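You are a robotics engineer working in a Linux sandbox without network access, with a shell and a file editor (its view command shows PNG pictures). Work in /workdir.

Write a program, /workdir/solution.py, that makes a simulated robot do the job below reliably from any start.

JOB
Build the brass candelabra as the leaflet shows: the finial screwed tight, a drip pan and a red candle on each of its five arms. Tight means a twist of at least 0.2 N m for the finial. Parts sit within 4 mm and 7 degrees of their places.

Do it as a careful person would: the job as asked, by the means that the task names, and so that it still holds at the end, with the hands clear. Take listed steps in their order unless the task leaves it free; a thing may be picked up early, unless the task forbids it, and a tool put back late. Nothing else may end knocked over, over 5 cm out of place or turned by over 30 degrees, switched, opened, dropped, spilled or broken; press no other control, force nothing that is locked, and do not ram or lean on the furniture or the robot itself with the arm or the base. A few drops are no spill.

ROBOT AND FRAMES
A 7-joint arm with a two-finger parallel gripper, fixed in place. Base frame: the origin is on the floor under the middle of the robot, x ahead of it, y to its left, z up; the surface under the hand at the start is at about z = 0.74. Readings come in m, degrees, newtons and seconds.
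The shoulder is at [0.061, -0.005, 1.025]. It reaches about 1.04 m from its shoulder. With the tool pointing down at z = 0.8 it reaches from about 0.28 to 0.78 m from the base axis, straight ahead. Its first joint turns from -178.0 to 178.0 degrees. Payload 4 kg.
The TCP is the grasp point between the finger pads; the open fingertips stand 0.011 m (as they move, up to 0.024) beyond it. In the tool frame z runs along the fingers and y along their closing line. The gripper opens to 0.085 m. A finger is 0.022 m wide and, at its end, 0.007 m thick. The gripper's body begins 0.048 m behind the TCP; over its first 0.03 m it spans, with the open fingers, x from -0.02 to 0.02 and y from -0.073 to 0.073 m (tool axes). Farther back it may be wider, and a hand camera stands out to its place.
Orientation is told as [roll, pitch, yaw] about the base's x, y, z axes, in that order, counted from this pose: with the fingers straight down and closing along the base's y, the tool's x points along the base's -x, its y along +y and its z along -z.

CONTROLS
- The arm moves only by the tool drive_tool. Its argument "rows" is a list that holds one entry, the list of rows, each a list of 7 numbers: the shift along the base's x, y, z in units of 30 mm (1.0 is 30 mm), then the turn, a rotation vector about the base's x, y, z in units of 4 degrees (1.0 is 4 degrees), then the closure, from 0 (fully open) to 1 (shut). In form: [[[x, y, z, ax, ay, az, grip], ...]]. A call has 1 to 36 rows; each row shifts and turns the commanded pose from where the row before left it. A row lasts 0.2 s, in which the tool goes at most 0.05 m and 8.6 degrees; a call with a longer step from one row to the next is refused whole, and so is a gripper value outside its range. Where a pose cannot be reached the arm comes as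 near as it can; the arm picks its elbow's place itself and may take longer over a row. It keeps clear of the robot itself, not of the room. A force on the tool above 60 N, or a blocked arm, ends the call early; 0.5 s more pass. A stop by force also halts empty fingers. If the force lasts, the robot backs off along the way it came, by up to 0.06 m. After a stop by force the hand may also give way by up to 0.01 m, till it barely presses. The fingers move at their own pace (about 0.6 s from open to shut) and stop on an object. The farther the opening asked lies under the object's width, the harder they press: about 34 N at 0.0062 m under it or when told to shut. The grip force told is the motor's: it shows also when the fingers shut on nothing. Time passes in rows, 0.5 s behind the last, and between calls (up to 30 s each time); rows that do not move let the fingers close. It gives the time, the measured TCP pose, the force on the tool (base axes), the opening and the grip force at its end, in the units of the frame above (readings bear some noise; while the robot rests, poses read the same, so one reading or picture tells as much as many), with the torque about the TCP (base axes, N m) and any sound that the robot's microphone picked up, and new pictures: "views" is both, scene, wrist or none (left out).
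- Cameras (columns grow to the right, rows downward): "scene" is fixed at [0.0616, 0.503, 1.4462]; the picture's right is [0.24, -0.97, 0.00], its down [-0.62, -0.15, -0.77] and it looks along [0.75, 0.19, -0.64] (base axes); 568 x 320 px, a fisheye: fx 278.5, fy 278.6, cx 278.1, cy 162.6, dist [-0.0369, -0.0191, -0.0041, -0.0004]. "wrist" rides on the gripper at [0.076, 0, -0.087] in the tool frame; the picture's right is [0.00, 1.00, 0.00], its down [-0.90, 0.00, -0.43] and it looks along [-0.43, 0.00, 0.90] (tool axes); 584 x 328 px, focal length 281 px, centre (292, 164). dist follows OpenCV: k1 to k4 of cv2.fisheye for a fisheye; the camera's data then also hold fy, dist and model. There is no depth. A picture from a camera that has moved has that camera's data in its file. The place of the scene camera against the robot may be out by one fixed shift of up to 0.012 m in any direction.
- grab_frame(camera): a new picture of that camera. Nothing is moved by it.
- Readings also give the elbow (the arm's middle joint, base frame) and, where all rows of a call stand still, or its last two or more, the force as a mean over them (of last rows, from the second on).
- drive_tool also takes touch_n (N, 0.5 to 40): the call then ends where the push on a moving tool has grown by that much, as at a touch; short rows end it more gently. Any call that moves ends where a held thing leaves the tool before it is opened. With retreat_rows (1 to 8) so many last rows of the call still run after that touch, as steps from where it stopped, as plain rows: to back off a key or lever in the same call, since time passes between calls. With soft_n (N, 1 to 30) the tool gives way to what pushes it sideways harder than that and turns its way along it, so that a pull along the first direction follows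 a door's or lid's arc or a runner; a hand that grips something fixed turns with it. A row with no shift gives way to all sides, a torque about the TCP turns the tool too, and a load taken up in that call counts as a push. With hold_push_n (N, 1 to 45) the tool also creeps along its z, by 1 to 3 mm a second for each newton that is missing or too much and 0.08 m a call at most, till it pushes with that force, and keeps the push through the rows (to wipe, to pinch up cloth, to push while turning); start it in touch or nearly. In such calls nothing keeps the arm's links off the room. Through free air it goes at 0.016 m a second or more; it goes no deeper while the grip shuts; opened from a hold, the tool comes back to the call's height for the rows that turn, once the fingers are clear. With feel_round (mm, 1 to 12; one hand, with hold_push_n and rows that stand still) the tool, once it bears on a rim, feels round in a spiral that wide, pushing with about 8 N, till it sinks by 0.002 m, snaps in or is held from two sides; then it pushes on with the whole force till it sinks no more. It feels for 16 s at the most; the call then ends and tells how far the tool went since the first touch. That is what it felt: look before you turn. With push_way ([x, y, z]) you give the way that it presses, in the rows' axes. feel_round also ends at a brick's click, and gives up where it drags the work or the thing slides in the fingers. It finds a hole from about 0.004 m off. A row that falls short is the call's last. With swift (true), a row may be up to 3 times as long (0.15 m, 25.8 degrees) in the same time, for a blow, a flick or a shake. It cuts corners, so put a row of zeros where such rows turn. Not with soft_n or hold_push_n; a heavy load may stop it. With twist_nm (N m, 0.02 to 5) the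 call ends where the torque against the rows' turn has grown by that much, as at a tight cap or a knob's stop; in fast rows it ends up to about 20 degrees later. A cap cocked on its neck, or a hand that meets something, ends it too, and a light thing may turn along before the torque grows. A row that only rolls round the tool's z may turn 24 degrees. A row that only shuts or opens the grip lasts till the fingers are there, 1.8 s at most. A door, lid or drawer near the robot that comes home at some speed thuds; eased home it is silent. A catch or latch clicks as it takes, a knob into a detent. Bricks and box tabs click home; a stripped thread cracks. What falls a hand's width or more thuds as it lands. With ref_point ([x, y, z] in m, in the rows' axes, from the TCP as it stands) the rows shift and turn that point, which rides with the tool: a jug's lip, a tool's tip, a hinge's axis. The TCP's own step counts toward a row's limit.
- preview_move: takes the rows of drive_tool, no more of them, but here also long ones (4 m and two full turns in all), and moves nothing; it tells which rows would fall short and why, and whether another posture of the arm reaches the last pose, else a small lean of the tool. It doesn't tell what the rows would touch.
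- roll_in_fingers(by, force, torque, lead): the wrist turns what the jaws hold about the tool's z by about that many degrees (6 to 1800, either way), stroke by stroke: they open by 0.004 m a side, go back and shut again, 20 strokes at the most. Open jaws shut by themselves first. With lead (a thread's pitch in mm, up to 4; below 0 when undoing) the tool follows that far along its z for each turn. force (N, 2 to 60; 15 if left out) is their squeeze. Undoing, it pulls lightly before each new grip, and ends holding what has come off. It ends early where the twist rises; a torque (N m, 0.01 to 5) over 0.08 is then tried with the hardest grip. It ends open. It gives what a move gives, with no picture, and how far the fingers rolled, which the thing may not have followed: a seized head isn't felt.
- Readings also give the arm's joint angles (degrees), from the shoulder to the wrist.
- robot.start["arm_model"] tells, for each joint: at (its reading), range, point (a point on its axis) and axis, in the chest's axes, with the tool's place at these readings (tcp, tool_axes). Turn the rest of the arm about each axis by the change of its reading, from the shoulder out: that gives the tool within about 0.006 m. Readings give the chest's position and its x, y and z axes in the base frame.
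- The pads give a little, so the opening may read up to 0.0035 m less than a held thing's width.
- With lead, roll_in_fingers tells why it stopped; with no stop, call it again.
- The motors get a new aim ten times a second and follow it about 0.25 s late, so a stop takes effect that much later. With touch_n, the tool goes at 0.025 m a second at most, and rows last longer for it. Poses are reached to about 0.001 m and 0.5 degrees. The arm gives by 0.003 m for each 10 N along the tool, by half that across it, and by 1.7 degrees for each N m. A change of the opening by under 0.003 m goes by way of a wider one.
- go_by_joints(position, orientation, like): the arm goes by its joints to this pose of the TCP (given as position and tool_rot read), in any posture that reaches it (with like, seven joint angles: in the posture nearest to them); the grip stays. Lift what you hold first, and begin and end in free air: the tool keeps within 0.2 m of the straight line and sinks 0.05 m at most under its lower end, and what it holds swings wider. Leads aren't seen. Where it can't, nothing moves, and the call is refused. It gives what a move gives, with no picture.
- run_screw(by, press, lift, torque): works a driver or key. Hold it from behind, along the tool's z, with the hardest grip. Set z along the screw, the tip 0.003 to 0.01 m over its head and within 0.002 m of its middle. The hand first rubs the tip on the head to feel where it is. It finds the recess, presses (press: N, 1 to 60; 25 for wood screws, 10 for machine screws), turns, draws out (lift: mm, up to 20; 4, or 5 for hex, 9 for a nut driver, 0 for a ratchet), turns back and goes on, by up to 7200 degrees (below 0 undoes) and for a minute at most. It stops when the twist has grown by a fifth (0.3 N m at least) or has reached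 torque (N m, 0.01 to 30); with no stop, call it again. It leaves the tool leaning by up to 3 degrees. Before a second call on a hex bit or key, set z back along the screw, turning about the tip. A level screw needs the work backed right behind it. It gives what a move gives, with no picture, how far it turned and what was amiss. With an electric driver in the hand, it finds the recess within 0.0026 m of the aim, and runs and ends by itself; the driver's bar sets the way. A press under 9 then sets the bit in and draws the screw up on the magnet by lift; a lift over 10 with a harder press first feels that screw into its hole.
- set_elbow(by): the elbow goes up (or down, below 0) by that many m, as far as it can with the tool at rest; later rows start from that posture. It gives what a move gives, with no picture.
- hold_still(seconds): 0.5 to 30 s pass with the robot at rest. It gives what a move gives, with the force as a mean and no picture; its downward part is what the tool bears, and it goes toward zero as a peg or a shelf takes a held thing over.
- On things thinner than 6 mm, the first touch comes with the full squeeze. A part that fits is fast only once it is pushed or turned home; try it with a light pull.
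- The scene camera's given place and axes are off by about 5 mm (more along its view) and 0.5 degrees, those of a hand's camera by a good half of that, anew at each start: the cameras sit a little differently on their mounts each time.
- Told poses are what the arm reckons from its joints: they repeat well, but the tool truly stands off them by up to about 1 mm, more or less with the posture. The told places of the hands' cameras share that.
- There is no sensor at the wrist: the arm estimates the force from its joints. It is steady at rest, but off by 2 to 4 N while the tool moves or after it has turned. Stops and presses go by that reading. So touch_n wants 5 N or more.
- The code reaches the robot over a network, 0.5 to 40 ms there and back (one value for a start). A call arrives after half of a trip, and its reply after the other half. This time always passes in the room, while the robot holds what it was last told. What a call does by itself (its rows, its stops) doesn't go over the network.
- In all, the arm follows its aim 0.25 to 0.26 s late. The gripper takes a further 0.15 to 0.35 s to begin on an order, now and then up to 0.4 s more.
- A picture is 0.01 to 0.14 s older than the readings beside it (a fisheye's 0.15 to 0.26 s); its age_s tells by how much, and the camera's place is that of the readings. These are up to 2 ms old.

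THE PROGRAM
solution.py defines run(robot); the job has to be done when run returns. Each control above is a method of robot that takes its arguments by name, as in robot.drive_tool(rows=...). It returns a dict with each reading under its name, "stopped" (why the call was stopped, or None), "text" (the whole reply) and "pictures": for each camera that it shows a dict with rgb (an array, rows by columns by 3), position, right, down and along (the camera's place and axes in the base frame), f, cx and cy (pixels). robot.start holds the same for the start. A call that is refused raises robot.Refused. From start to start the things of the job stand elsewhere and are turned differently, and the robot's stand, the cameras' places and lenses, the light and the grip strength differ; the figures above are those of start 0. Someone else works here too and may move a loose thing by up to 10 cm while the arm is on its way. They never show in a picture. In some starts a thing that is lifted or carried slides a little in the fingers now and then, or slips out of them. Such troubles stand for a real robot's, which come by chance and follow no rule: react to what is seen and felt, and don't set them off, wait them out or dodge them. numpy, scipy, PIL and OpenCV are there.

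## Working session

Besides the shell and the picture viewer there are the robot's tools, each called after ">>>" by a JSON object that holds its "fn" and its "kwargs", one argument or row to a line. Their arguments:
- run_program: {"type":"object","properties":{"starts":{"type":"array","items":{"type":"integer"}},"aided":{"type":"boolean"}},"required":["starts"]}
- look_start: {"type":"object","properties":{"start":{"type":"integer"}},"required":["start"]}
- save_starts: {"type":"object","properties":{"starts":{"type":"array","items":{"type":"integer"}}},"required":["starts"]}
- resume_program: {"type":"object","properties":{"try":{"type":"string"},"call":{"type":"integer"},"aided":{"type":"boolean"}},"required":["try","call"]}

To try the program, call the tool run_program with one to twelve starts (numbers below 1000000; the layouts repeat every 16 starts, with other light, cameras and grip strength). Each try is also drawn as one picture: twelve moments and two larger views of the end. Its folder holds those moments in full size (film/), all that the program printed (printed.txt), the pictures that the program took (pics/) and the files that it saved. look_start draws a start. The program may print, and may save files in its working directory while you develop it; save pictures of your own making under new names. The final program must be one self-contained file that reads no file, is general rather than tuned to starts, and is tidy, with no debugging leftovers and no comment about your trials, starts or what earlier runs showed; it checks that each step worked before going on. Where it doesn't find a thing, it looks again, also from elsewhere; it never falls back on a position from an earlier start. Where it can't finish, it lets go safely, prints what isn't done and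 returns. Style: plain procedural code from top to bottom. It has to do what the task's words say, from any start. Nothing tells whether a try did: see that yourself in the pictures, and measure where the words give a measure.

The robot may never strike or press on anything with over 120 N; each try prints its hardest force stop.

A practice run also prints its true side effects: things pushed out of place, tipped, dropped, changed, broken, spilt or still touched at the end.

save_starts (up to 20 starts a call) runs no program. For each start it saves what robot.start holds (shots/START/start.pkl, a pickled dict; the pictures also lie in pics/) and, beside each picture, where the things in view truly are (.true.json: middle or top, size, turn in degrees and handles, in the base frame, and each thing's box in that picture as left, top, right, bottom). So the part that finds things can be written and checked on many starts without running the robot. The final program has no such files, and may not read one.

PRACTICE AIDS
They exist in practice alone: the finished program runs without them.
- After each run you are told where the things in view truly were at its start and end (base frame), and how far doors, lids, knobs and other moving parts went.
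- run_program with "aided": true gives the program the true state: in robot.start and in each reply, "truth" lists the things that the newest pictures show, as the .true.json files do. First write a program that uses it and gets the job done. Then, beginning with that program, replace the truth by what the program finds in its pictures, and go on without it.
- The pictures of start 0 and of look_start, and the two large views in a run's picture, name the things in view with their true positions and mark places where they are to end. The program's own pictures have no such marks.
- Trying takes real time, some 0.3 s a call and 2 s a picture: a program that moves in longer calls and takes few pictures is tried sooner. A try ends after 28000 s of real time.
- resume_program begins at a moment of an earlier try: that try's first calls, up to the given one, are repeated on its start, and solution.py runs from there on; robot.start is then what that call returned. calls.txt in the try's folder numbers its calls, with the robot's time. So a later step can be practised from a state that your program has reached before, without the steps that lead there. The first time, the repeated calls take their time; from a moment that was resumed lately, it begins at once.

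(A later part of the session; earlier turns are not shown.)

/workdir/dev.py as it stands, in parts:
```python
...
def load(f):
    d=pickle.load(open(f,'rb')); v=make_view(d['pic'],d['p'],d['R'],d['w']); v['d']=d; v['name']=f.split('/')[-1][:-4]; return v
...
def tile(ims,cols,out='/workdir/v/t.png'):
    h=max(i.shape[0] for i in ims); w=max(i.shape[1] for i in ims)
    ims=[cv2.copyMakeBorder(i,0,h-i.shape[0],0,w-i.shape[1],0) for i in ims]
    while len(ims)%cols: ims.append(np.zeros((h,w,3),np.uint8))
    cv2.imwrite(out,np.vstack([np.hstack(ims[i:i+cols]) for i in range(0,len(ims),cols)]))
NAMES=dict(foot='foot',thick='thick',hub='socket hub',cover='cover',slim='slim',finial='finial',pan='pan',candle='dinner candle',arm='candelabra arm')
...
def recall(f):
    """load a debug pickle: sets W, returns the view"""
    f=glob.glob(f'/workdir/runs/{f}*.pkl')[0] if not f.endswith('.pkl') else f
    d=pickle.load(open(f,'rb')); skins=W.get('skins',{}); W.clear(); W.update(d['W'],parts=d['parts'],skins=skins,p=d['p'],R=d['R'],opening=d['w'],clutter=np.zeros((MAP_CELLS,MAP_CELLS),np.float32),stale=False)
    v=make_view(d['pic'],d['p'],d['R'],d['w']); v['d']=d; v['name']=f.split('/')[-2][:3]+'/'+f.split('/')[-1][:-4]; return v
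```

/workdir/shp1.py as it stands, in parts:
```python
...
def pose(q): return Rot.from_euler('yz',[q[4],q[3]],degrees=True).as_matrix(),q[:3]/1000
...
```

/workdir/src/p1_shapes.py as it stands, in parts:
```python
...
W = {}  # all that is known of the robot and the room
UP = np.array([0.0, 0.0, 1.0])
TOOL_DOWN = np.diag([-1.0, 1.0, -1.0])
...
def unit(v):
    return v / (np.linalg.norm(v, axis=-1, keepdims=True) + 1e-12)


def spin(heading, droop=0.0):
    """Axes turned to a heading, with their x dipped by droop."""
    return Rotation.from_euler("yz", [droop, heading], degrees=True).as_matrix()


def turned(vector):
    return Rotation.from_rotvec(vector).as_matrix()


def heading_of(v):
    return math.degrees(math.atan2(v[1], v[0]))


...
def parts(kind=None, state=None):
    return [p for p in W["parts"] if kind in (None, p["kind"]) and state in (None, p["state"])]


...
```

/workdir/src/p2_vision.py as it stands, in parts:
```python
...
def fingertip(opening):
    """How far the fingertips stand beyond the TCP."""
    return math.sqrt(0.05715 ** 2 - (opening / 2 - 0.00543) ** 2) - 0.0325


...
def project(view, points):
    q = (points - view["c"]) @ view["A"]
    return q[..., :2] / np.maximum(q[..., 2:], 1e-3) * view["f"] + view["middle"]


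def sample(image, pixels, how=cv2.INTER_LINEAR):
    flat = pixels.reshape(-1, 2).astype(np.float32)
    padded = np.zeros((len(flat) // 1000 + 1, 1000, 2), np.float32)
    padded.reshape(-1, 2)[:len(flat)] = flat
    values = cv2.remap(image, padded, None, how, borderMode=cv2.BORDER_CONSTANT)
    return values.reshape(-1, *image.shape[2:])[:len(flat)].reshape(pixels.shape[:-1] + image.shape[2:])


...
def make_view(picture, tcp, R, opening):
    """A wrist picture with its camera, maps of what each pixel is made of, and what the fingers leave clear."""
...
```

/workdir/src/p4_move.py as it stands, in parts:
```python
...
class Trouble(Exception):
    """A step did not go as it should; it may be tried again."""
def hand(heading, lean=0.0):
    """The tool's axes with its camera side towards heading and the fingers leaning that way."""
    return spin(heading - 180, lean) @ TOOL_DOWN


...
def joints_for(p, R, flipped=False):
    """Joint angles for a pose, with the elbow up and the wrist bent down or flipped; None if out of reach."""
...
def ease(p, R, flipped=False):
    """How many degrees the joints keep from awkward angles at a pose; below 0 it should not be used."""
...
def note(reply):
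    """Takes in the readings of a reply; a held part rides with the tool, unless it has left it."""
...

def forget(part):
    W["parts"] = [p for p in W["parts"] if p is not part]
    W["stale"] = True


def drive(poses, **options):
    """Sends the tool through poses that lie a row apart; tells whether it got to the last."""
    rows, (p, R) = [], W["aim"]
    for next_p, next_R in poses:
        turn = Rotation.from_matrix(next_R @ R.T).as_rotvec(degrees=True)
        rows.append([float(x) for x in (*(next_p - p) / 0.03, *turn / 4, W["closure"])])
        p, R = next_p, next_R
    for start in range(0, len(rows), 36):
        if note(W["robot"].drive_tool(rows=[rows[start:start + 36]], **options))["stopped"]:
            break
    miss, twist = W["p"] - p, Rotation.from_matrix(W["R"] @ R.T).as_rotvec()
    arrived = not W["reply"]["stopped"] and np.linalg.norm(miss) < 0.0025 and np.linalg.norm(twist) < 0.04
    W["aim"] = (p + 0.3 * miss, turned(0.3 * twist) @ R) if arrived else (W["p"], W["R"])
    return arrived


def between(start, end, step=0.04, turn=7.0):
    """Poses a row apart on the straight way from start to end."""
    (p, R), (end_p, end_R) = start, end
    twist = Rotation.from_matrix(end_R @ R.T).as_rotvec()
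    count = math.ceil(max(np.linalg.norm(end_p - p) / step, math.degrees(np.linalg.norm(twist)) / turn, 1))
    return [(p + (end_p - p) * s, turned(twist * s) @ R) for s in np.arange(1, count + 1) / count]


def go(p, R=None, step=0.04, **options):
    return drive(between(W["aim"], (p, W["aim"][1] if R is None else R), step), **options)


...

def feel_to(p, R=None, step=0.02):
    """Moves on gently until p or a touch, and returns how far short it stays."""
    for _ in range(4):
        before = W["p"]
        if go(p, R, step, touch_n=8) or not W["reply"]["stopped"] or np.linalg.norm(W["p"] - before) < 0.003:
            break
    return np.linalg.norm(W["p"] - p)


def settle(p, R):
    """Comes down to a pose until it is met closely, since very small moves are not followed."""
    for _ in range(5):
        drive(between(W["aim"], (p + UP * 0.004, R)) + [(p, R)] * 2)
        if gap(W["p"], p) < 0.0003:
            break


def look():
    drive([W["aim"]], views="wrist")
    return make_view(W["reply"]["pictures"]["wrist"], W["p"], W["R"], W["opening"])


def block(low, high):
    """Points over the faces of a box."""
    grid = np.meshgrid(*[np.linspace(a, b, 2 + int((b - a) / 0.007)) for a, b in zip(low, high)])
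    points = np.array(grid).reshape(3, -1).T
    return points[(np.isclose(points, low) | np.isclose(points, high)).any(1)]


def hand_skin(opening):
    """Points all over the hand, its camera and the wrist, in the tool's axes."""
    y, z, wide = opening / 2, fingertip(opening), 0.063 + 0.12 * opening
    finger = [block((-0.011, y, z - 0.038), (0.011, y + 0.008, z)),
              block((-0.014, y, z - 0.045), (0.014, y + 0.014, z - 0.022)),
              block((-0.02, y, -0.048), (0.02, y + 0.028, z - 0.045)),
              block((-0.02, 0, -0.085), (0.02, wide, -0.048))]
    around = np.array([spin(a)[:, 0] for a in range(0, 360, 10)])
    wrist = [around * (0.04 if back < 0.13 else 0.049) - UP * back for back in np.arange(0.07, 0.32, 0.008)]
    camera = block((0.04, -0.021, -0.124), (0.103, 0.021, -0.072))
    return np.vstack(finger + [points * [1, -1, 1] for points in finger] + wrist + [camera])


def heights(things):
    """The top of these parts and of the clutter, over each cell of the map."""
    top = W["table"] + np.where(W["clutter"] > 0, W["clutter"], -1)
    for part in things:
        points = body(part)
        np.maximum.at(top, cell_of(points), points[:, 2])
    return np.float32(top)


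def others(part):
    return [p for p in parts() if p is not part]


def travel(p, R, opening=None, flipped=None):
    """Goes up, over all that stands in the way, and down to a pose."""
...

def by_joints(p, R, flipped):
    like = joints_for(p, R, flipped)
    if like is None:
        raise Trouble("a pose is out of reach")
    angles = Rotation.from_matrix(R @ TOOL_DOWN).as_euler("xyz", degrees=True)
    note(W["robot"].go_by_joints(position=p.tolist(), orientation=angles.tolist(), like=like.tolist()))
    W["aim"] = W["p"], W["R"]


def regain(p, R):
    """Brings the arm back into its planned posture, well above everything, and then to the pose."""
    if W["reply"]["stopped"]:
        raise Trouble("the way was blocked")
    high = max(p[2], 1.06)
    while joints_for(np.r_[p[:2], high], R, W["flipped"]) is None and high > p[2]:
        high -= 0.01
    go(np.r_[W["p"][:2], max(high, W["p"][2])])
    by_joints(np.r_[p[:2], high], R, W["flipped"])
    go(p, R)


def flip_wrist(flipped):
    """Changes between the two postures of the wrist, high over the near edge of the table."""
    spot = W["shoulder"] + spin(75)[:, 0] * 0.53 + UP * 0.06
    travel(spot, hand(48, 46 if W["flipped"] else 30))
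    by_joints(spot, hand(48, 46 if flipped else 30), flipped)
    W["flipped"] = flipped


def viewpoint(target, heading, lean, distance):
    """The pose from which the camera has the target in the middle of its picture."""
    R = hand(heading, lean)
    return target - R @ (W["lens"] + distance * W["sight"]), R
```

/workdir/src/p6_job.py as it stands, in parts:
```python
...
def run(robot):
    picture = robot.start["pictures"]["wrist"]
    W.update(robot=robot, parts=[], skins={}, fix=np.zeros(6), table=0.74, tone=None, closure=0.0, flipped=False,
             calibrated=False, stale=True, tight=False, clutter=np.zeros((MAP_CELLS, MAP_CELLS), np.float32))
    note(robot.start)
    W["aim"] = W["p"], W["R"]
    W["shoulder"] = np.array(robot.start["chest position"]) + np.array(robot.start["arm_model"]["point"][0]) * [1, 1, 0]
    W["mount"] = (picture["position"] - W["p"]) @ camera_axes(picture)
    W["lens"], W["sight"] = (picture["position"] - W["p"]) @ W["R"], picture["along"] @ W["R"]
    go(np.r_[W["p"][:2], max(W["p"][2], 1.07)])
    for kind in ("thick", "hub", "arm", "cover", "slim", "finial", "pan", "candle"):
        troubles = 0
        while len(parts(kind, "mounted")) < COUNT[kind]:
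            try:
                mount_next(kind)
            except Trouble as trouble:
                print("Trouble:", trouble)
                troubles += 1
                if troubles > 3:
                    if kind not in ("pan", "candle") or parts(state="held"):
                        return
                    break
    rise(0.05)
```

View /workdir/v/t.png

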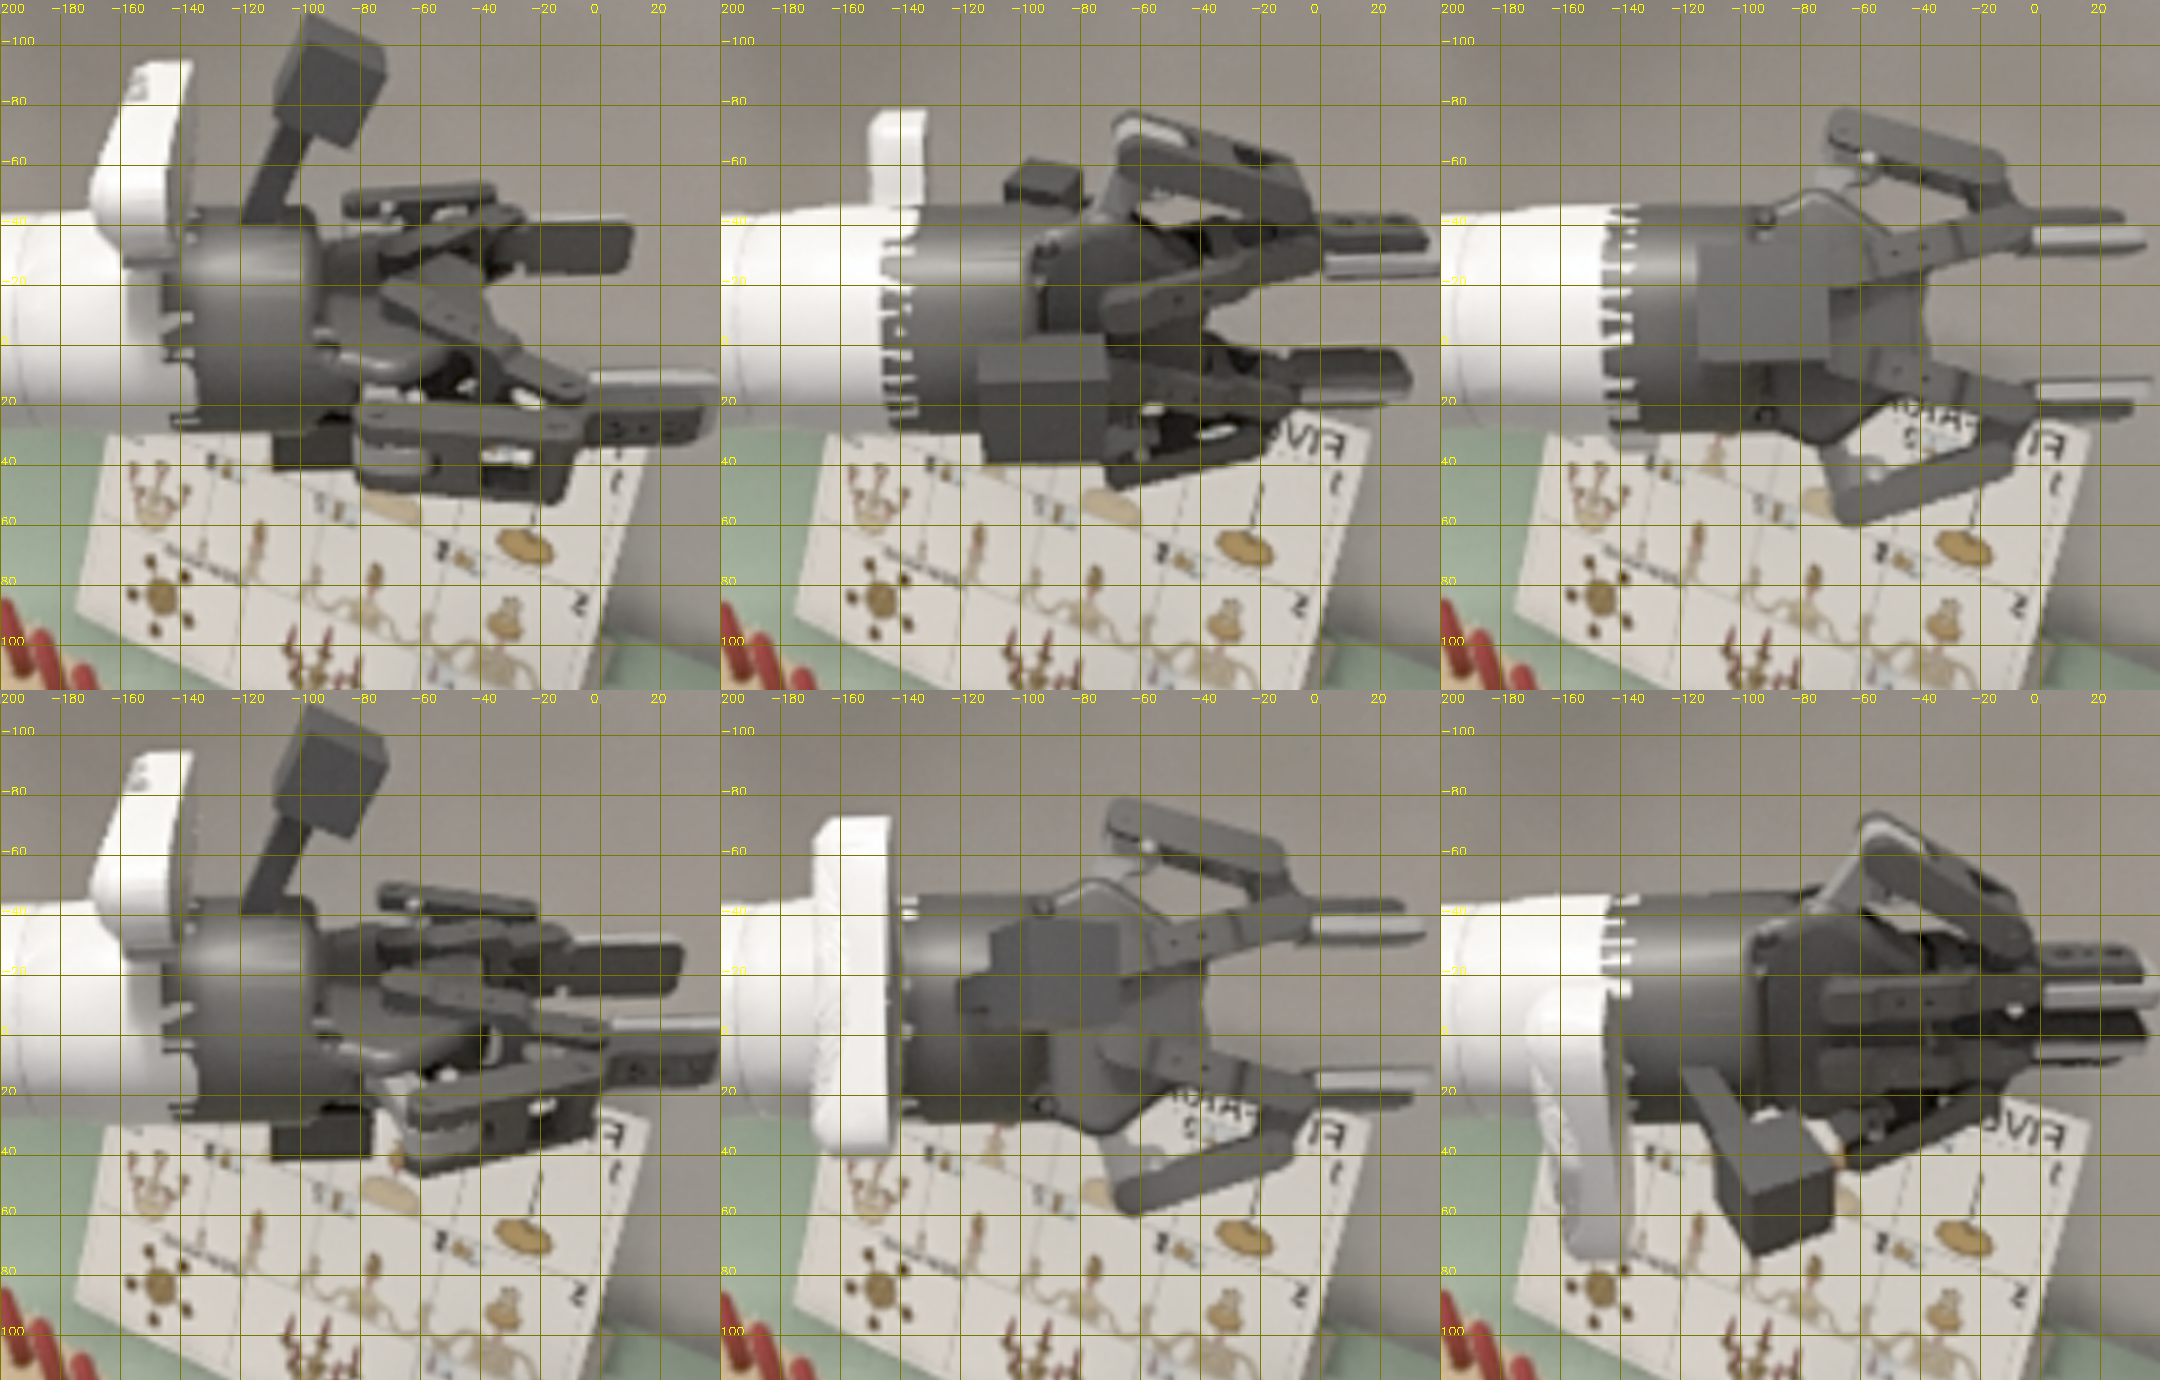

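```bash
cd /workdir; cat > t8.py <<'E'
from dev import *
import json
seen=set()
for f in sorted(glob.glob('runs/013_start5/*.pkl'))+sorted(glob.glob('runs/013_start6/*.pkl')):
    d=pickle.load(open(f,'rb'))
    for t in d['truth'] or []:
        if not any(k in t['name'] for k in NAMES.values()):
            k=(f[:16],t['name'],tuple(t['centre']))
            if k not in seen and len(seen)<14: seen.add(k); print(f[5:19],t)
v=recall('013_start5/008'); arms=parts('arm'); c=np.mean([a['t'] for a in arms],0); h=np.mean([heading_of(a['R'][:,0]) for a in arms]); print(c,h,[((a['t']-c)@spin(h)*1000).round(1) for a in arms])
cs=parts('candle'); cc=np.mean([a['t'] for a in cs],0); print(cc,[(a['t']-cc).round(4) for a in cs])
ims=[]
fs=[f for f in sorted(glob.glob('runs/013_start5/*pick_arm_confirm.pkl'))]
for f,z in ((fs[3],0),(fs[4],0),(fs[4],-0.0485)):
    v=recall('/workdir/'+f); s=3
    yy,xx=np.meshgrid(np.arange(140,-140,-1/s),np.arange(140,-50,-1/s))
    P=c+np.dstack([xx,yy,0*xx+z*1000])/1000@spin(h).T
    im=np.clip(sample(v['rgb'],project(v,P),cv2.INTER_CUBIC)[:,:,::-1]*1.2,0,255).astype(np.uint8).copy()
    for k in range(-40,141,20): cv2.putText(im,str(k),(0,int((140-k)*s)),0,.4,(0,255,255)); cv2.line(im,(0,int((140-k)*s)),(840,int((140-k)*s)),(0,120,120),1)
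    for k in range(-120,121,20): cv2.putText(im,str(k),(int((140-k)*s),12),0,.4,(0,255,255)); cv2.line(im,(int((140-k)*s),0),(int((140-k)*s),570),(0,120,120),1)
    ims.append(im)
tile(ims,2)
E
python t8.py
```

```text
[0.08 0.71 0.8 ] 44.909604845864614 [array([ -0.2, -47.4,   0.1]), array([ 0.1, -0. , -0.1]), array([ 0.2, 47.4, -0.4]), array([ 0.1, 94.2,  0.1]), array([ -0.2, -94.2,   0.3])]
[0.59 0.42 0.75] [array([ 0.03, -0.03, -0.  ]), array([ 0.07, -0.07, -0.  ]), array([-0.03,  0.03, -0.  ]), array([-0., -0., -0.]), array([-0.07,  0.07,  0.  ])]
```

View /workdir/v/t.png

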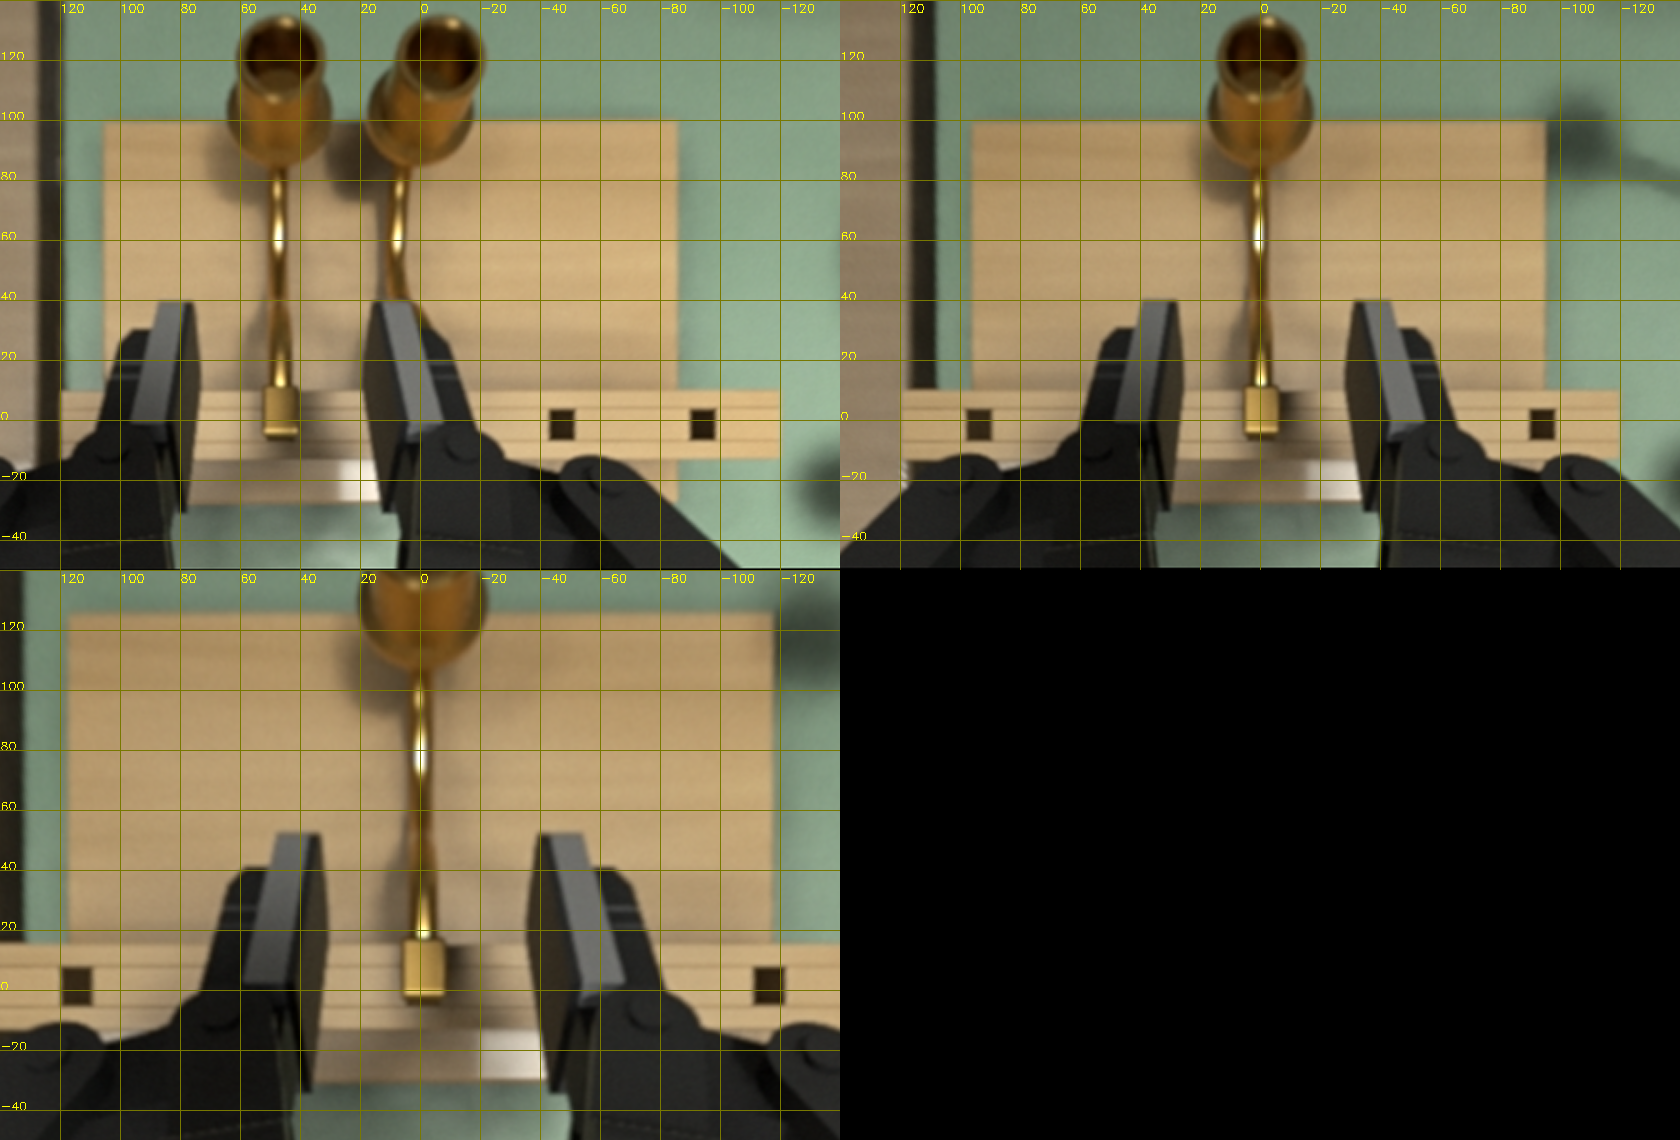

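```bash
cd /workdir; cp -r src src_013; python - <<'E'
def sub(f,a,b,c=1):
    s=open(f).read(); assert a in s,(f,a); open(f,'w').write(s.replace(a,b,c))
def between_(f,a,b,new):
    s=open(f).read(); i=s.index(a); j=s.index(b,i); open(f,'w').write(s[:i]+new+s[j:])
m='src/p4_move.py'
between_(m,'def forget(part)','def between(','''def forget(part):
    """Gives up knowing where a part is, so that it is searched for."""
    W["parts"] = others(part)
    W["dropped"].add(part["kind"])
    W["stale"] = True


def drive(poses, **options):
    """Sends the tool through poses that lie a row apart; tells whether it got to the last."""
    rows, (p, R) = [], W["aim"]
    for next_p, next_R in poses:
        turn = Rotation.from_matrix(next_R @ R.T).as_rotvec(degrees=True)
        rows.append([float(x) for x in (*(next_p - p) / 0.03, *turn / 4, W["closure"])])
        p, R = next_p, next_R
    for start in range(0, len(rows), 36):
        stopped = note(W["robot"].drive_tool(rows=[rows[start:start + 36]], **options))["stopped"]
        if stopped:
            break
    if not stopped and np.linalg.norm(W["p"] - p) > 0.002:
        note(W["robot"].hold_still(seconds=0.6))
    miss, twist = W["p"] - p, Rotation.from_matrix(W["R"] @ R.T).as_rotvec()
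    arrived = not stopped and np.linalg.norm(miss) < 0.0035 and np.linalg.norm(twist) < 0.04
    if arrived:
        W["aim"] = p + 0.3 * miss, turned(0.3 * twist) @ R
    elif stopped and "row's line" in stopped:
        W["aim"] = min(between(W["aim"], (p, R), 0.0002), key=lambda pose: np.linalg.norm(pose[0] - W["p"]))
    else:
        W["aim"] = W["p"], W["R"]
    return arrived


''')
between_(m,'def feel_to(','def settle(','''def feel_to(p, R=None, step=0.02, pushes=(9, 13, 16, 16, 16)):
    """Moves on gently until p or a touch, and returns how far short it stays.

    The force reading wavers, so a stop only counts when a firmer push gets no farther.
    """
    way = unit(p - W["p"])
    for push in pushes:
        before = W["p"]
        go(p, R, step, touch_n=push)
        if not W["reply"]["stopped"] or push == pushes[-1] and (W["p"] - before) @ way < 0.0015:
            break
    return (p - W["p"]) @ way


''')
between_(m,'def look():','def heights(','''def look():
    """Takes a picture; what the hand holds is masked in it."""
    note(W["robot"].drive_tool(rows=[[[0] * 6 + [W["closure"]]]], views="wrist"))
    return make_view(W["reply"]["pictures"]["wrist"], W["p"], W["R"], W["opening"])


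def block(low, high):
    """Points over the faces of a box."""
    grid = np.meshgrid(*[np.linspace(a, b, 2 + int((b - a) / 0.007)) for a, b in zip(low, high)])
    points = np.array(grid).reshape(3, -1).T
    return points[(np.isclose(points, low) | np.isclose(points, high)).any(1)]


def hand_skin(opening):
    """Points all over the hand, its cameras and the wrist, in the tool's axes."""
    y, z = opening / 2, fingertip(opening)
    finger = [block((-0.011, y, z - 0.038), (0.011, y + 0.008, z)),
              block((-0.014, y, z - 0.04), (0.014, y + 0.016, z - 0.026)),
              block((-0.02, y, -0.05), (0.02, min(y + 0.04, 0.074), z - 0.038)),
              block((-0.021, 0, -0.09), (0.021, 0.064 + 0.11 * opening, -0.048))]
    around = np.array([spin(a)[:, 0] for a in range(0, 360, 10)])
    wrist = [around * (0.04 if back < 0.19 else 0.048) - UP * back for back in np.arange(0.092, 0.33, 0.008)]
    fittings = [block((0.04, -0.021, -0.124), (0.103, 0.021, -0.072)),
                block((-0.057, -0.019, -0.122), (-0.03, 0.019, -0.08)),
                block((0.02, -0.05, -0.18), (0.082, 0.05, -0.143))]
    return np.vstack(finger + [points * [1, -1, 1] for points in finger] + wrist + fittings)


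''')
sub(m,'''    """Takes a picture; what the hand holds is masked in it."""
''','')
between_(m,'def by_joints(','def viewpoint(','''def by_joints(p, R, flipped):
    """Goes to a pose in the planned posture; tells whether the robot found a way."""
    like = joints_for(p, R, flipped)
    if like is None:
        return False
    angles = Rotation.from_matrix(R @ TOOL_DOWN).as_euler("xyz", degrees=True)
    try:
        note(W["robot"].go_by_joints(position=p.tolist(), orientation=angles.tolist(), like=like.tolist()))
    except W["robot"].Refused:
        return False
    W["aim"], W["flipped"] = (W["p"], W["R"]), W["reply"]["joint angles"][5] < 0
    return W["flipped"] == flipped


def regain(p, R):
    """Brings the arm back into its planned posture, well above everything, and then to the pose."""
    if W["reply"]["stopped"]:
        raise Trouble("the way was blocked")
    flipped, high = W["flipped"], max(p[2], 1.06)
    while joints_for(np.r_[p[:2], high], R, flipped) is None and high > p[2]:
        high -= 0.01
    go(np.r_[W["p"][:2], max(high, W["p"][2])])
    by_joints(np.r_[p[:2], high], R, flipped)
    go(p, R)


def flip_wrist(flipped):
    """Changes between the two postures of the wrist, high over the near edge of the table."""
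    for heading, reach, height in ((48, 0.53, 0.06), (60, 0.56, 0.1), (40, 0.5, 0.12), (75, 0.55, 0.06)):
        spot = W["shoulder"] + spin(75)[:, 0] * reach + UP * height
        travel(spot, hand(heading, 46 if W["flipped"] else 30))
        if any(by_joints(spot, hand(heading, lean), flipped) for lean in ((46, 56) if flipped else (30, 20, 10))):
            return
    raise Trouble("the wrist cannot be turned over")


''')
sub('src/p6_job.py','calibrated=False, stale=True,','calibrated=False, stale=True, dropped=set(),')
E
grep -h 'flip_wrist' -A3 runs/013_start9/log.txt | tail -8 | cut -c1-200; grep 'look' runs/013_start9/log.txt | tail -2; tail -3 runs/013_start9/calls.txt; grep -h 'clear_sweep' -A12 runs/013_start6/log.txt | sed -n 1,16p | cut -c1-160
cat > t8.py <<'E'
from dev import *
W['shoulder']=np.array([0.061,-0.005,1.025])
for r in (0.55,0.6,0.66):
  foot=np.r_[(W['shoulder']+spin(63)[:,0]*r)[:2],0.74]
  for k in range(5):
    h=45+72*k; cup=foot+spin(h)@(0.1234,0,0.135); out=[]
    for side in (90,-90):
        e1=max(min(ease(cup-hand(h+side,L)[:,2]*0.012+UP*z,hand(h+side,L),fl) for z in (0,0.1)) for L in (50,55,60,70) for fl in (False,))
        e1f=max(min(ease(cup-hand(h+side,L)[:,2]*0.012+UP*z,hand(h+side,L),True) for z in (0,0.1)) for L in (50,55,60,70))
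        e2=max(min(ease(cup-hand(h+side+180,L)[:,2]*0.012+UP*z,hand(h+side+180,L)) for z in (0,0.1)) for L in (-20,-30,-40))
        out.append((round(e1),round(e1f),round(e2)))
    print(r,k,out)
E
python t8.py
```

```text
 188.3     > flip_wrist True
 188.3      > travel [ 197.2  511.9 1084.9] h48/l30
 209.0     look 020_pick_arm_confirm call 108 q [ 91  38  -4 102 -97 -36  60]
 209.0    < confirm 0.79 err [ 32.1 -34.    0.1] tilt 3.8/4 yaw 43.0/43.0
--
 421.4     > flip_wrist False
 421.4      > travel [ 197.2  511.9 1084.9] h48/l46
 392.7     look 033_plug_in_show call 223 q [ 82  17 -21 124 -94 -46  57]
 421.4    look 034_mount_next_plug_in call 244 q [ 70  20 -12 117 -85 -31  66]
244 421.4 s drive_tool
245 423.2 s drive_tool
246 423.9 s drive_tool
  31.7   > clear_sweep
  31.7    > travel [323.2 494.4 992. ] h95/l25 0.04 False
  54.7    look 008_mount_next_clear_sweep call 25 q [ 22  33 -50  90  16  46  24]
  54.7    < find_rod [317.1 559.7 740.1] 0.88 err [0.1 0.7 0.1] tilt 0.0/0 yaw 0.0/-39.0
  59.2    < feel_to miss [ 0.  -0.8 -0.3] F [-0.6, -1.6, 1.0]
  71.5    look 009_mount_next_clear_sweep call 35 q [ 14  27 -55 100  13  42  26]
  71.5    < find_rod [288.6 512.5 740.1] 0.86 err [-0.4  0.5  0.1] tilt 0.0/0 yaw 0.0/-40.0
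  71.5   > pick thick
  71.5    > travel [170.3 432.7 849.2] h157/l25 0.0566 False
  76.7     look 010_pick_confirm call 38 q [ 22  54 -64 103  30  47  64]
  76.7    < confirm 0.89 err [-0.4  0.4  0.6] tilt 0.0/0 yaw 0.0/-18.0
  79.6     < feel_to miss [-0.5  0.4  0. ] F [1.1, -0.1, 1.2]
  81.6    < close_on w 0.0417 miss [-0.1  0.3  0. ] F [1.1, 0.0, -0.3]
  82.7   > stack thick
  82.7     > travel [249.2 424.  988.2] h66/l25
  88.0     look 011_stack_show call 45 q [ 37  12 -34 112  14  33 -13]
0.55 0 [(25, 24, 26), (-90, -90, -90)]
0.55 1 [(-90, -90, -90), (32, 39, 36)]
0.55 2 [(-90, -90, 13), (-10, 3, 13)]
0.55 3 [(13, 29, 30), (9, 4, 31)]
0.55 4 [(-33, 8, 0), (-90, -90, -5)]
0.6 0 [(12, 12, 2), (-90, -90, -90)]
0.6 1 [(-90, -90, -90), (32, 47, 34)]
0.6 2 [(-90, -90, 5), (-5, 12, 18)]
0.6 3 [(19, 31, 36), (5, 4, 27)]
0.6 4 [(-32, 13, 4), (-90, -90, -90)]
0.66 0 [(-90, -90, -90), (-90, -90, -90)]
0.66 1 [(-90, -90, -90), (34, 45, 33)]
0.66 2 [(-90, -90, -90), (2, 20, 19)]
0.66 3 [(27, 32, 43), (-3, -3, 21)]
0.66 4 [(-28, 20, 1), (-90, -90, -90)]
```

```bash
cd /workdir; ls; cat mk.sh; wc -l src/*.py; cat src/p1_shapes.py
```

```text
__pycache__
cal0.pkl
cal0.py
cal1.pkl
cal1.py
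chk.py
chk2.py
chk3.py
dev.py
ds
lg.sh
mk.sh
mont.py
pics
rect.py
runs
sh.py
shots
shp0.py
shp1.py
shp2.py
solution.py
src
src_013
start0
t1.py
t2.py
t3.py
t4.py
t5.py
t6.py
t7.py
t8.py
t9.py
v
cd /workdir; if [ "$1" = final ]; then cat src/p[0-9]*.py > solution.py; else cat src/p[0-9]*.py src/z_debug.py > solution.py; fi; python -m py_compile solution.py && wc -l solution.py
    1 src/armmodel.py
   92 src/geo.py
   19 src/ik.py
  206 src/p1_shapes.py
  221 src/p2_vision.py
  131 src/p3_find.py
  242 src/p4_move.py
  250 src/p5_grip.py
  347 src/p6_job.py
   11 src/x1.py
   19 src/x2.py
   29 src/x3.py
   18 src/x4.py
   24 src/x5.py
   31 src/x6.py
   63 src/x7.py
    9 src/x8.py
   13 src/x9.py
   48 src/xlib.py
   74 src/z_debug.py
 1848 total
"""Builds the five-arm brass candelabra, guided by the wrist camera.

Lengths are in metres and angles in degrees; the shapes of the parts are written in millimetres.
A part is a dict with its kind, its pose (R, t) in the base frame and its state: loose, held or mounted.
"""
import math

import cv2
import numpy as np
from scipy.spatial.transform import Rotation

W = {}  # all that is known of the robot and the room
UP = np.array([0.0, 0.0, 1.0])
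TOOL_DOWN = np.diag([-1.0, 1.0, -1.0])


# ---------------------------------------------------------------- small geometry

def unit(v):
    return v / (np.linalg.norm(v, axis=-1, keepdims=True) + 1e-12)


def spin(heading, droop=0.0):
    """Axes turned to a heading, with their x dipped by droop."""
    return Rotation.from_euler("yz", [droop, heading], degrees=True).as_matrix()


def turned(vector):
    return Rotation.from_rotvec(vector).as_matrix()


def heading_of(v):
    return math.degrees(math.atan2(v[1], v[0]))


def wrapped(angle, period=360.0):
    return (angle + period / 2) % period - period / 2


def angle_between(a, b):
    return math.degrees(math.acos(np.clip(unit(a) @ unit(b), -1, 1)))


def gap(a, b):
    """Distance in plan."""
    return np.linalg.norm((np.asarray(a)[..., :2] - np.asarray(b)[..., :2]), axis=-1)


def corners(low, high):
    return np.array(np.meshgrid(*zip(low, high))).reshape(3, -1).T


def ramp(x, low, high):
    return np.clip((x - low) / (high - low), 0, 1)


# ---------------------------------------------------------------- the parts

def lathe(profile, creases=(), x=0.0):
    """A turned body from its (radius, height) outline; creases are corners that show as lines."""
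    p = np.array(profile, float) / 1000
    grid = np.zeros((int(p[:, 1].max() * 4000) + 3, int(p[:, 0].max() * 4000) + 3), np.uint8)
    cv2.fillPoly(grid, [np.round(p * 4000 * 16).astype(np.int32)], 1, shift=4)
    grid = cv2.erode(grid, np.ones((3, 3), np.uint8))
    return dict(profile=p, grid=grid, creases=creases, centre=np.array([x / 1000, 0, 0]))


def socket_lines():
    lines = []
    for k in range(5):
        ring = np.array([(14, -4.1, 22), (24, -4.1, 22), (24, 4.1, 22), (14, 4.1, 22)]) @ spin(72 * k).T / 1000
        lines += [(ring[i - 1], ring[i]) for i in range(4)]
    return np.array(lines)


ARM_TUBE = np.array([(10.1, 0, 5.8), (19.2, 0, 6.9), (26, 0, 6.2), (33.9, 0, -2.2), (39.6, 0, -10.9),
                     (46.1, 0, -25.1), (55.3, 0, -33.9), (65.9, 0, -38.8), (76.2, 0, -38.9), (87.6, 0, -33.7),
                     (97.1, 0, -26.3), (102.9, 0, -14.4), (103.7, 0, -2)]) / 1000
CUP = [(0, 2.8), (17.8, 2.8), (17.8, 6.1), (13.3, 6.1), (13.3, 31.2), (10.4, 31.2), (10.4, 9), (0, 9)]
SHAPES = {
    "foot": lathe([(0, 0), (67.9, 0), (67.9, 5.1), (57.4, 12.5), (21.7, 23.4), (15, 30), (15, 36), (4, 36),
                   (4, 191), (3, 194), (0, 194)]),
    "thick": lathe([(4.2, 0), (14.9, 0), (18.5, 3.4), (19.9, 10.7), (20.8, 18), (19.7, 23.2), (16.2, 30.4),
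                    (12.7, 37.1), (11.1, 41.7), (11.1, 46.7), (12.9, 51.8), (17, 54.9), (4.2, 54.9)], [12]),
    "hub": dict(lathe([(4.2, 0), (28.8, 0), (30.8, 2), (30.8, 19.8), (28.8, 22), (4.2, 22)], [5]),
                lines=socket_lines()),
    "cover": lathe([(4.2, 0), (25.8, 0), (25.8, 7.9), (25.4, 8.8), (17, 10.2), (8, 11), (4.2, 11)], [6]),
    "slim": lathe([(4.2, 0), (13.9, 0), (10.9, 3.7), (8.8, 8.9), (9.1, 15), (10.8, 20.9), (12.5, 24.6),
                   (12.8, 32.4), (11.9, 39), (10, 44.8), (4.2, 45)], [9, 10]),
    "finial": lathe([(0, 0), (13, 0), (13.3, 13.4), (11.2, 18.7), (7.8, 22.7), (9.5, 28.4), (0.4, 41), (0, 41)], [2]),
    "pan": lathe([(14.2, 0), (26.6, 0), (28.1, 10.3), (26.3, 10.3), (24.8, 3), (14.2, 1.4)], [2, 3]),
    "candle": lathe([(0, 0), (9.5, 0), (9.5, 22), (8.15, 98.5), (2, 110), (0, 110)]),
    "arm": dict(lathe(CUP, [5], 103.7), tube=ARM_TUBE, box=np.array([(-5, -5.6, 0), (10.3, 5.6, 11.2)]) / 1000),
    "cup": lathe(CUP, [5]),
}
TUBE_RADIUS = 0.00395


def new_part(kind, t, R=np.eye(3)):
    """A loose part; hidden is the stretch of its height that does not show, as of a candle in its block."""
    hidden = (-1, 0.03) if kind == "candle" and R[2, 2] > 0.9 else (0, 0)
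    return dict(kind=kind, t=np.array(t, float), R=R, state="loose", hidden=hidden, views=[])


def parts(kind=None, state=None):
    return [p for p in W["parts"] if kind in (None, p["kind"]) and state in (None, p["state"])]


def the(kind):
    return parts(kind)[0]


def solid(shape, points):
    """Which points lie in the shape's body."""
    q = points - shape["centre"]
    grid = shape["grid"]
    i = np.round(q[..., 2] * 4000).astype(int)
    j = np.round(np.hypot(q[..., 0], q[..., 1]) * 4000).astype(int)
    inside = (i > 0) & (grid[np.clip(i, 0, grid.shape[0] - 1), np.minimum(j, grid.shape[1] - 1)] > 0)
    if "box" in shape:
        inside |= ((points > shape["box"][0] + 3e-4) & (points < shape["box"][1] - 3e-4)).all(-1)
    return inside


def along_line(a, b, step):
    count = max(1, round(np.linalg.norm(b - a) / step))
    return a + (b - a) * ((np.arange(count) + 0.5) / count)[:, None]


def lathe_edges(shape, eye, step):
    """Contours of a turned body: a list of (points, tangent, outward)."""
    p, eye, found = shape["profile"], eye - shape["centre"], []
    side = np.roll(p, -1, 0) - p
    normal = unit(np.stack([side[:, 1], -side[:, 0]], 1))
    away, facing = max(math.hypot(eye[0], eye[1]), 1e-6), math.atan2(eye[1], eye[0])
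    for i, (r, z) in enumerate(p):
        if r > 0 and side[i - 1, 0] * side[i, 1] > side[i - 1, 1] * side[i, 0]:
            a = np.linspace(-math.pi, math.pi, max(14, int(2 * math.pi * r / step)), endpoint=False)
            before, after = [n[0] * (away * np.cos(a) - r) + n[1] * (eye[2] - z) > 0 for n in normal[[i - 1, i]]]
            a = facing + a[(before != after) | (before & after & (i in shape["creases"]))]
            out = np.stack([np.cos(a), np.sin(a), 0 * a], 1)
            n = normal[i - 1] + normal[i]
            found.append((out * r + UP * z, np.cross(UP, out), out * n[0] + UP * n[1]))
        cosine = (r - normal[i, 1] * (eye[2] - z) / normal[i, 0]) / away if normal[i, 0] > 0.05 else 2
        if abs(cosine) < 1:
            for a in (facing + math.acos(cosine), facing - math.acos(cosine)):
                plane = np.array([[math.cos(a), math.sin(a), 0], UP])
                slant = np.linalg.norm(np.cross(unit(side[i] @ plane), unit(eye - (p[i] + side[i] / 2) @ plane)))
                points = along_line(p[i], p[i] + side[i], step / max(slant, 0.05))
                found.append((points @ plane, side[i] @ plane, normal[i] @ plane))
    return [(points + shape["centre"], tangent, outward) for points, tangent, outward in found]


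def box_edges(box, eye, step):
    found = []
    for axis in range(3):
        i, j = (axis + 1) % 3, (axis + 2) % 3
        for a, b in ((0, 0), (0, 1), (1, 0), (1, 1)):
            ends, outward = box.copy(), np.zeros(3)
            ends[:, i], ends[:, j] = box[a, i], box[b, j]
            outward[[i, j]] = 2 * a - 1, 2 * b - 1
            front = (eye - ends[0]) * outward > 0
            if front[i] != front[j]:
                found.append((along_line(*ends, step / 2)[1:-1], ends[1] - ends[0], outward))
    return found


def outline(shape, eye, step):
    """The edges that show from eye (shape's axes): points, tangents, outward directions, and which bound it."""
    found = lathe_edges(shape, eye, step)
    if "box" in shape:
        found += box_edges(shape["box"], eye, step)
        for a, b in zip(shape["tube"], shape["tube"][1:]):
            for outward in unit(np.cross(b - a, eye - a)) * np.array([[1], [-1]]):
                found.append((along_line(a, b, step) + outward * TUBE_RADIUS, b - a, outward))
    for a, b in shape.get("lines", ()):
        found.append((along_line(0.85 * a + 0.15 * b, 0.15 * a + 0.85 * b, step / 2), b - a, np.cross(b - a, UP)))
    points, tangent, outward = [np.vstack([np.broadcast_to(f[k], f[0].shape) for f in found]) for k in range(3)]
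    tangent, outward, ray = unit(tangent), unit(outward), unit(eye - points)
    depth = np.arange(0.0008, min(0.11, 2.2 * shape["profile"].max()), 0.001)[None, :, None]
    keep = ~solid(shape, points[:, None] + ray[:, None] * depth).any(1)
    points, tangent, outward, ray = points[keep], tangent[keep], outward[keep], ray[keep]
    across = unit(np.cross(tangent, ray))
    across *= np.sign((across * outward).sum(1, keepdims=True))
    bounds = ~solid(shape, (points + across * step / 2)[:, None] - ray[:, None] * depth).any(1)
    return points, tangent, outward, bounds


def skin(kind):
    """Points all over a part, in its own axes."""
    if kind not in W["skins"]:
        shape, found = SHAPES[kind], []
        p = shape["profile"]
        for r, z in np.vstack([p] + [along_line(a, b, 0.008) for a, b in zip(p, p[1:]) if gap(a, b) > 0.01]):
            a = np.linspace(0, 2 * math.pi, max(4, int(r * 900)), endpoint=False)
            found.append(np.stack([r * np.cos(a), r * np.sin(a), z + 0 * a], 1) + shape["centre"])
        if "box" in shape:
            found += [corners(*shape["box"]), corners((-0.006, -0.004, -0.02), (0.003, 0.004, 0))]
            found += [shape["tube"] + TUBE_RADIUS * d for d in np.vstack([np.eye(3), -np.eye(3)])]
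        W["skins"][kind] = np.vstack(found)
    return W["skins"][kind]


def body(part):
    return skin(part["kind"]) @ part["R"].T + part["t"]
```

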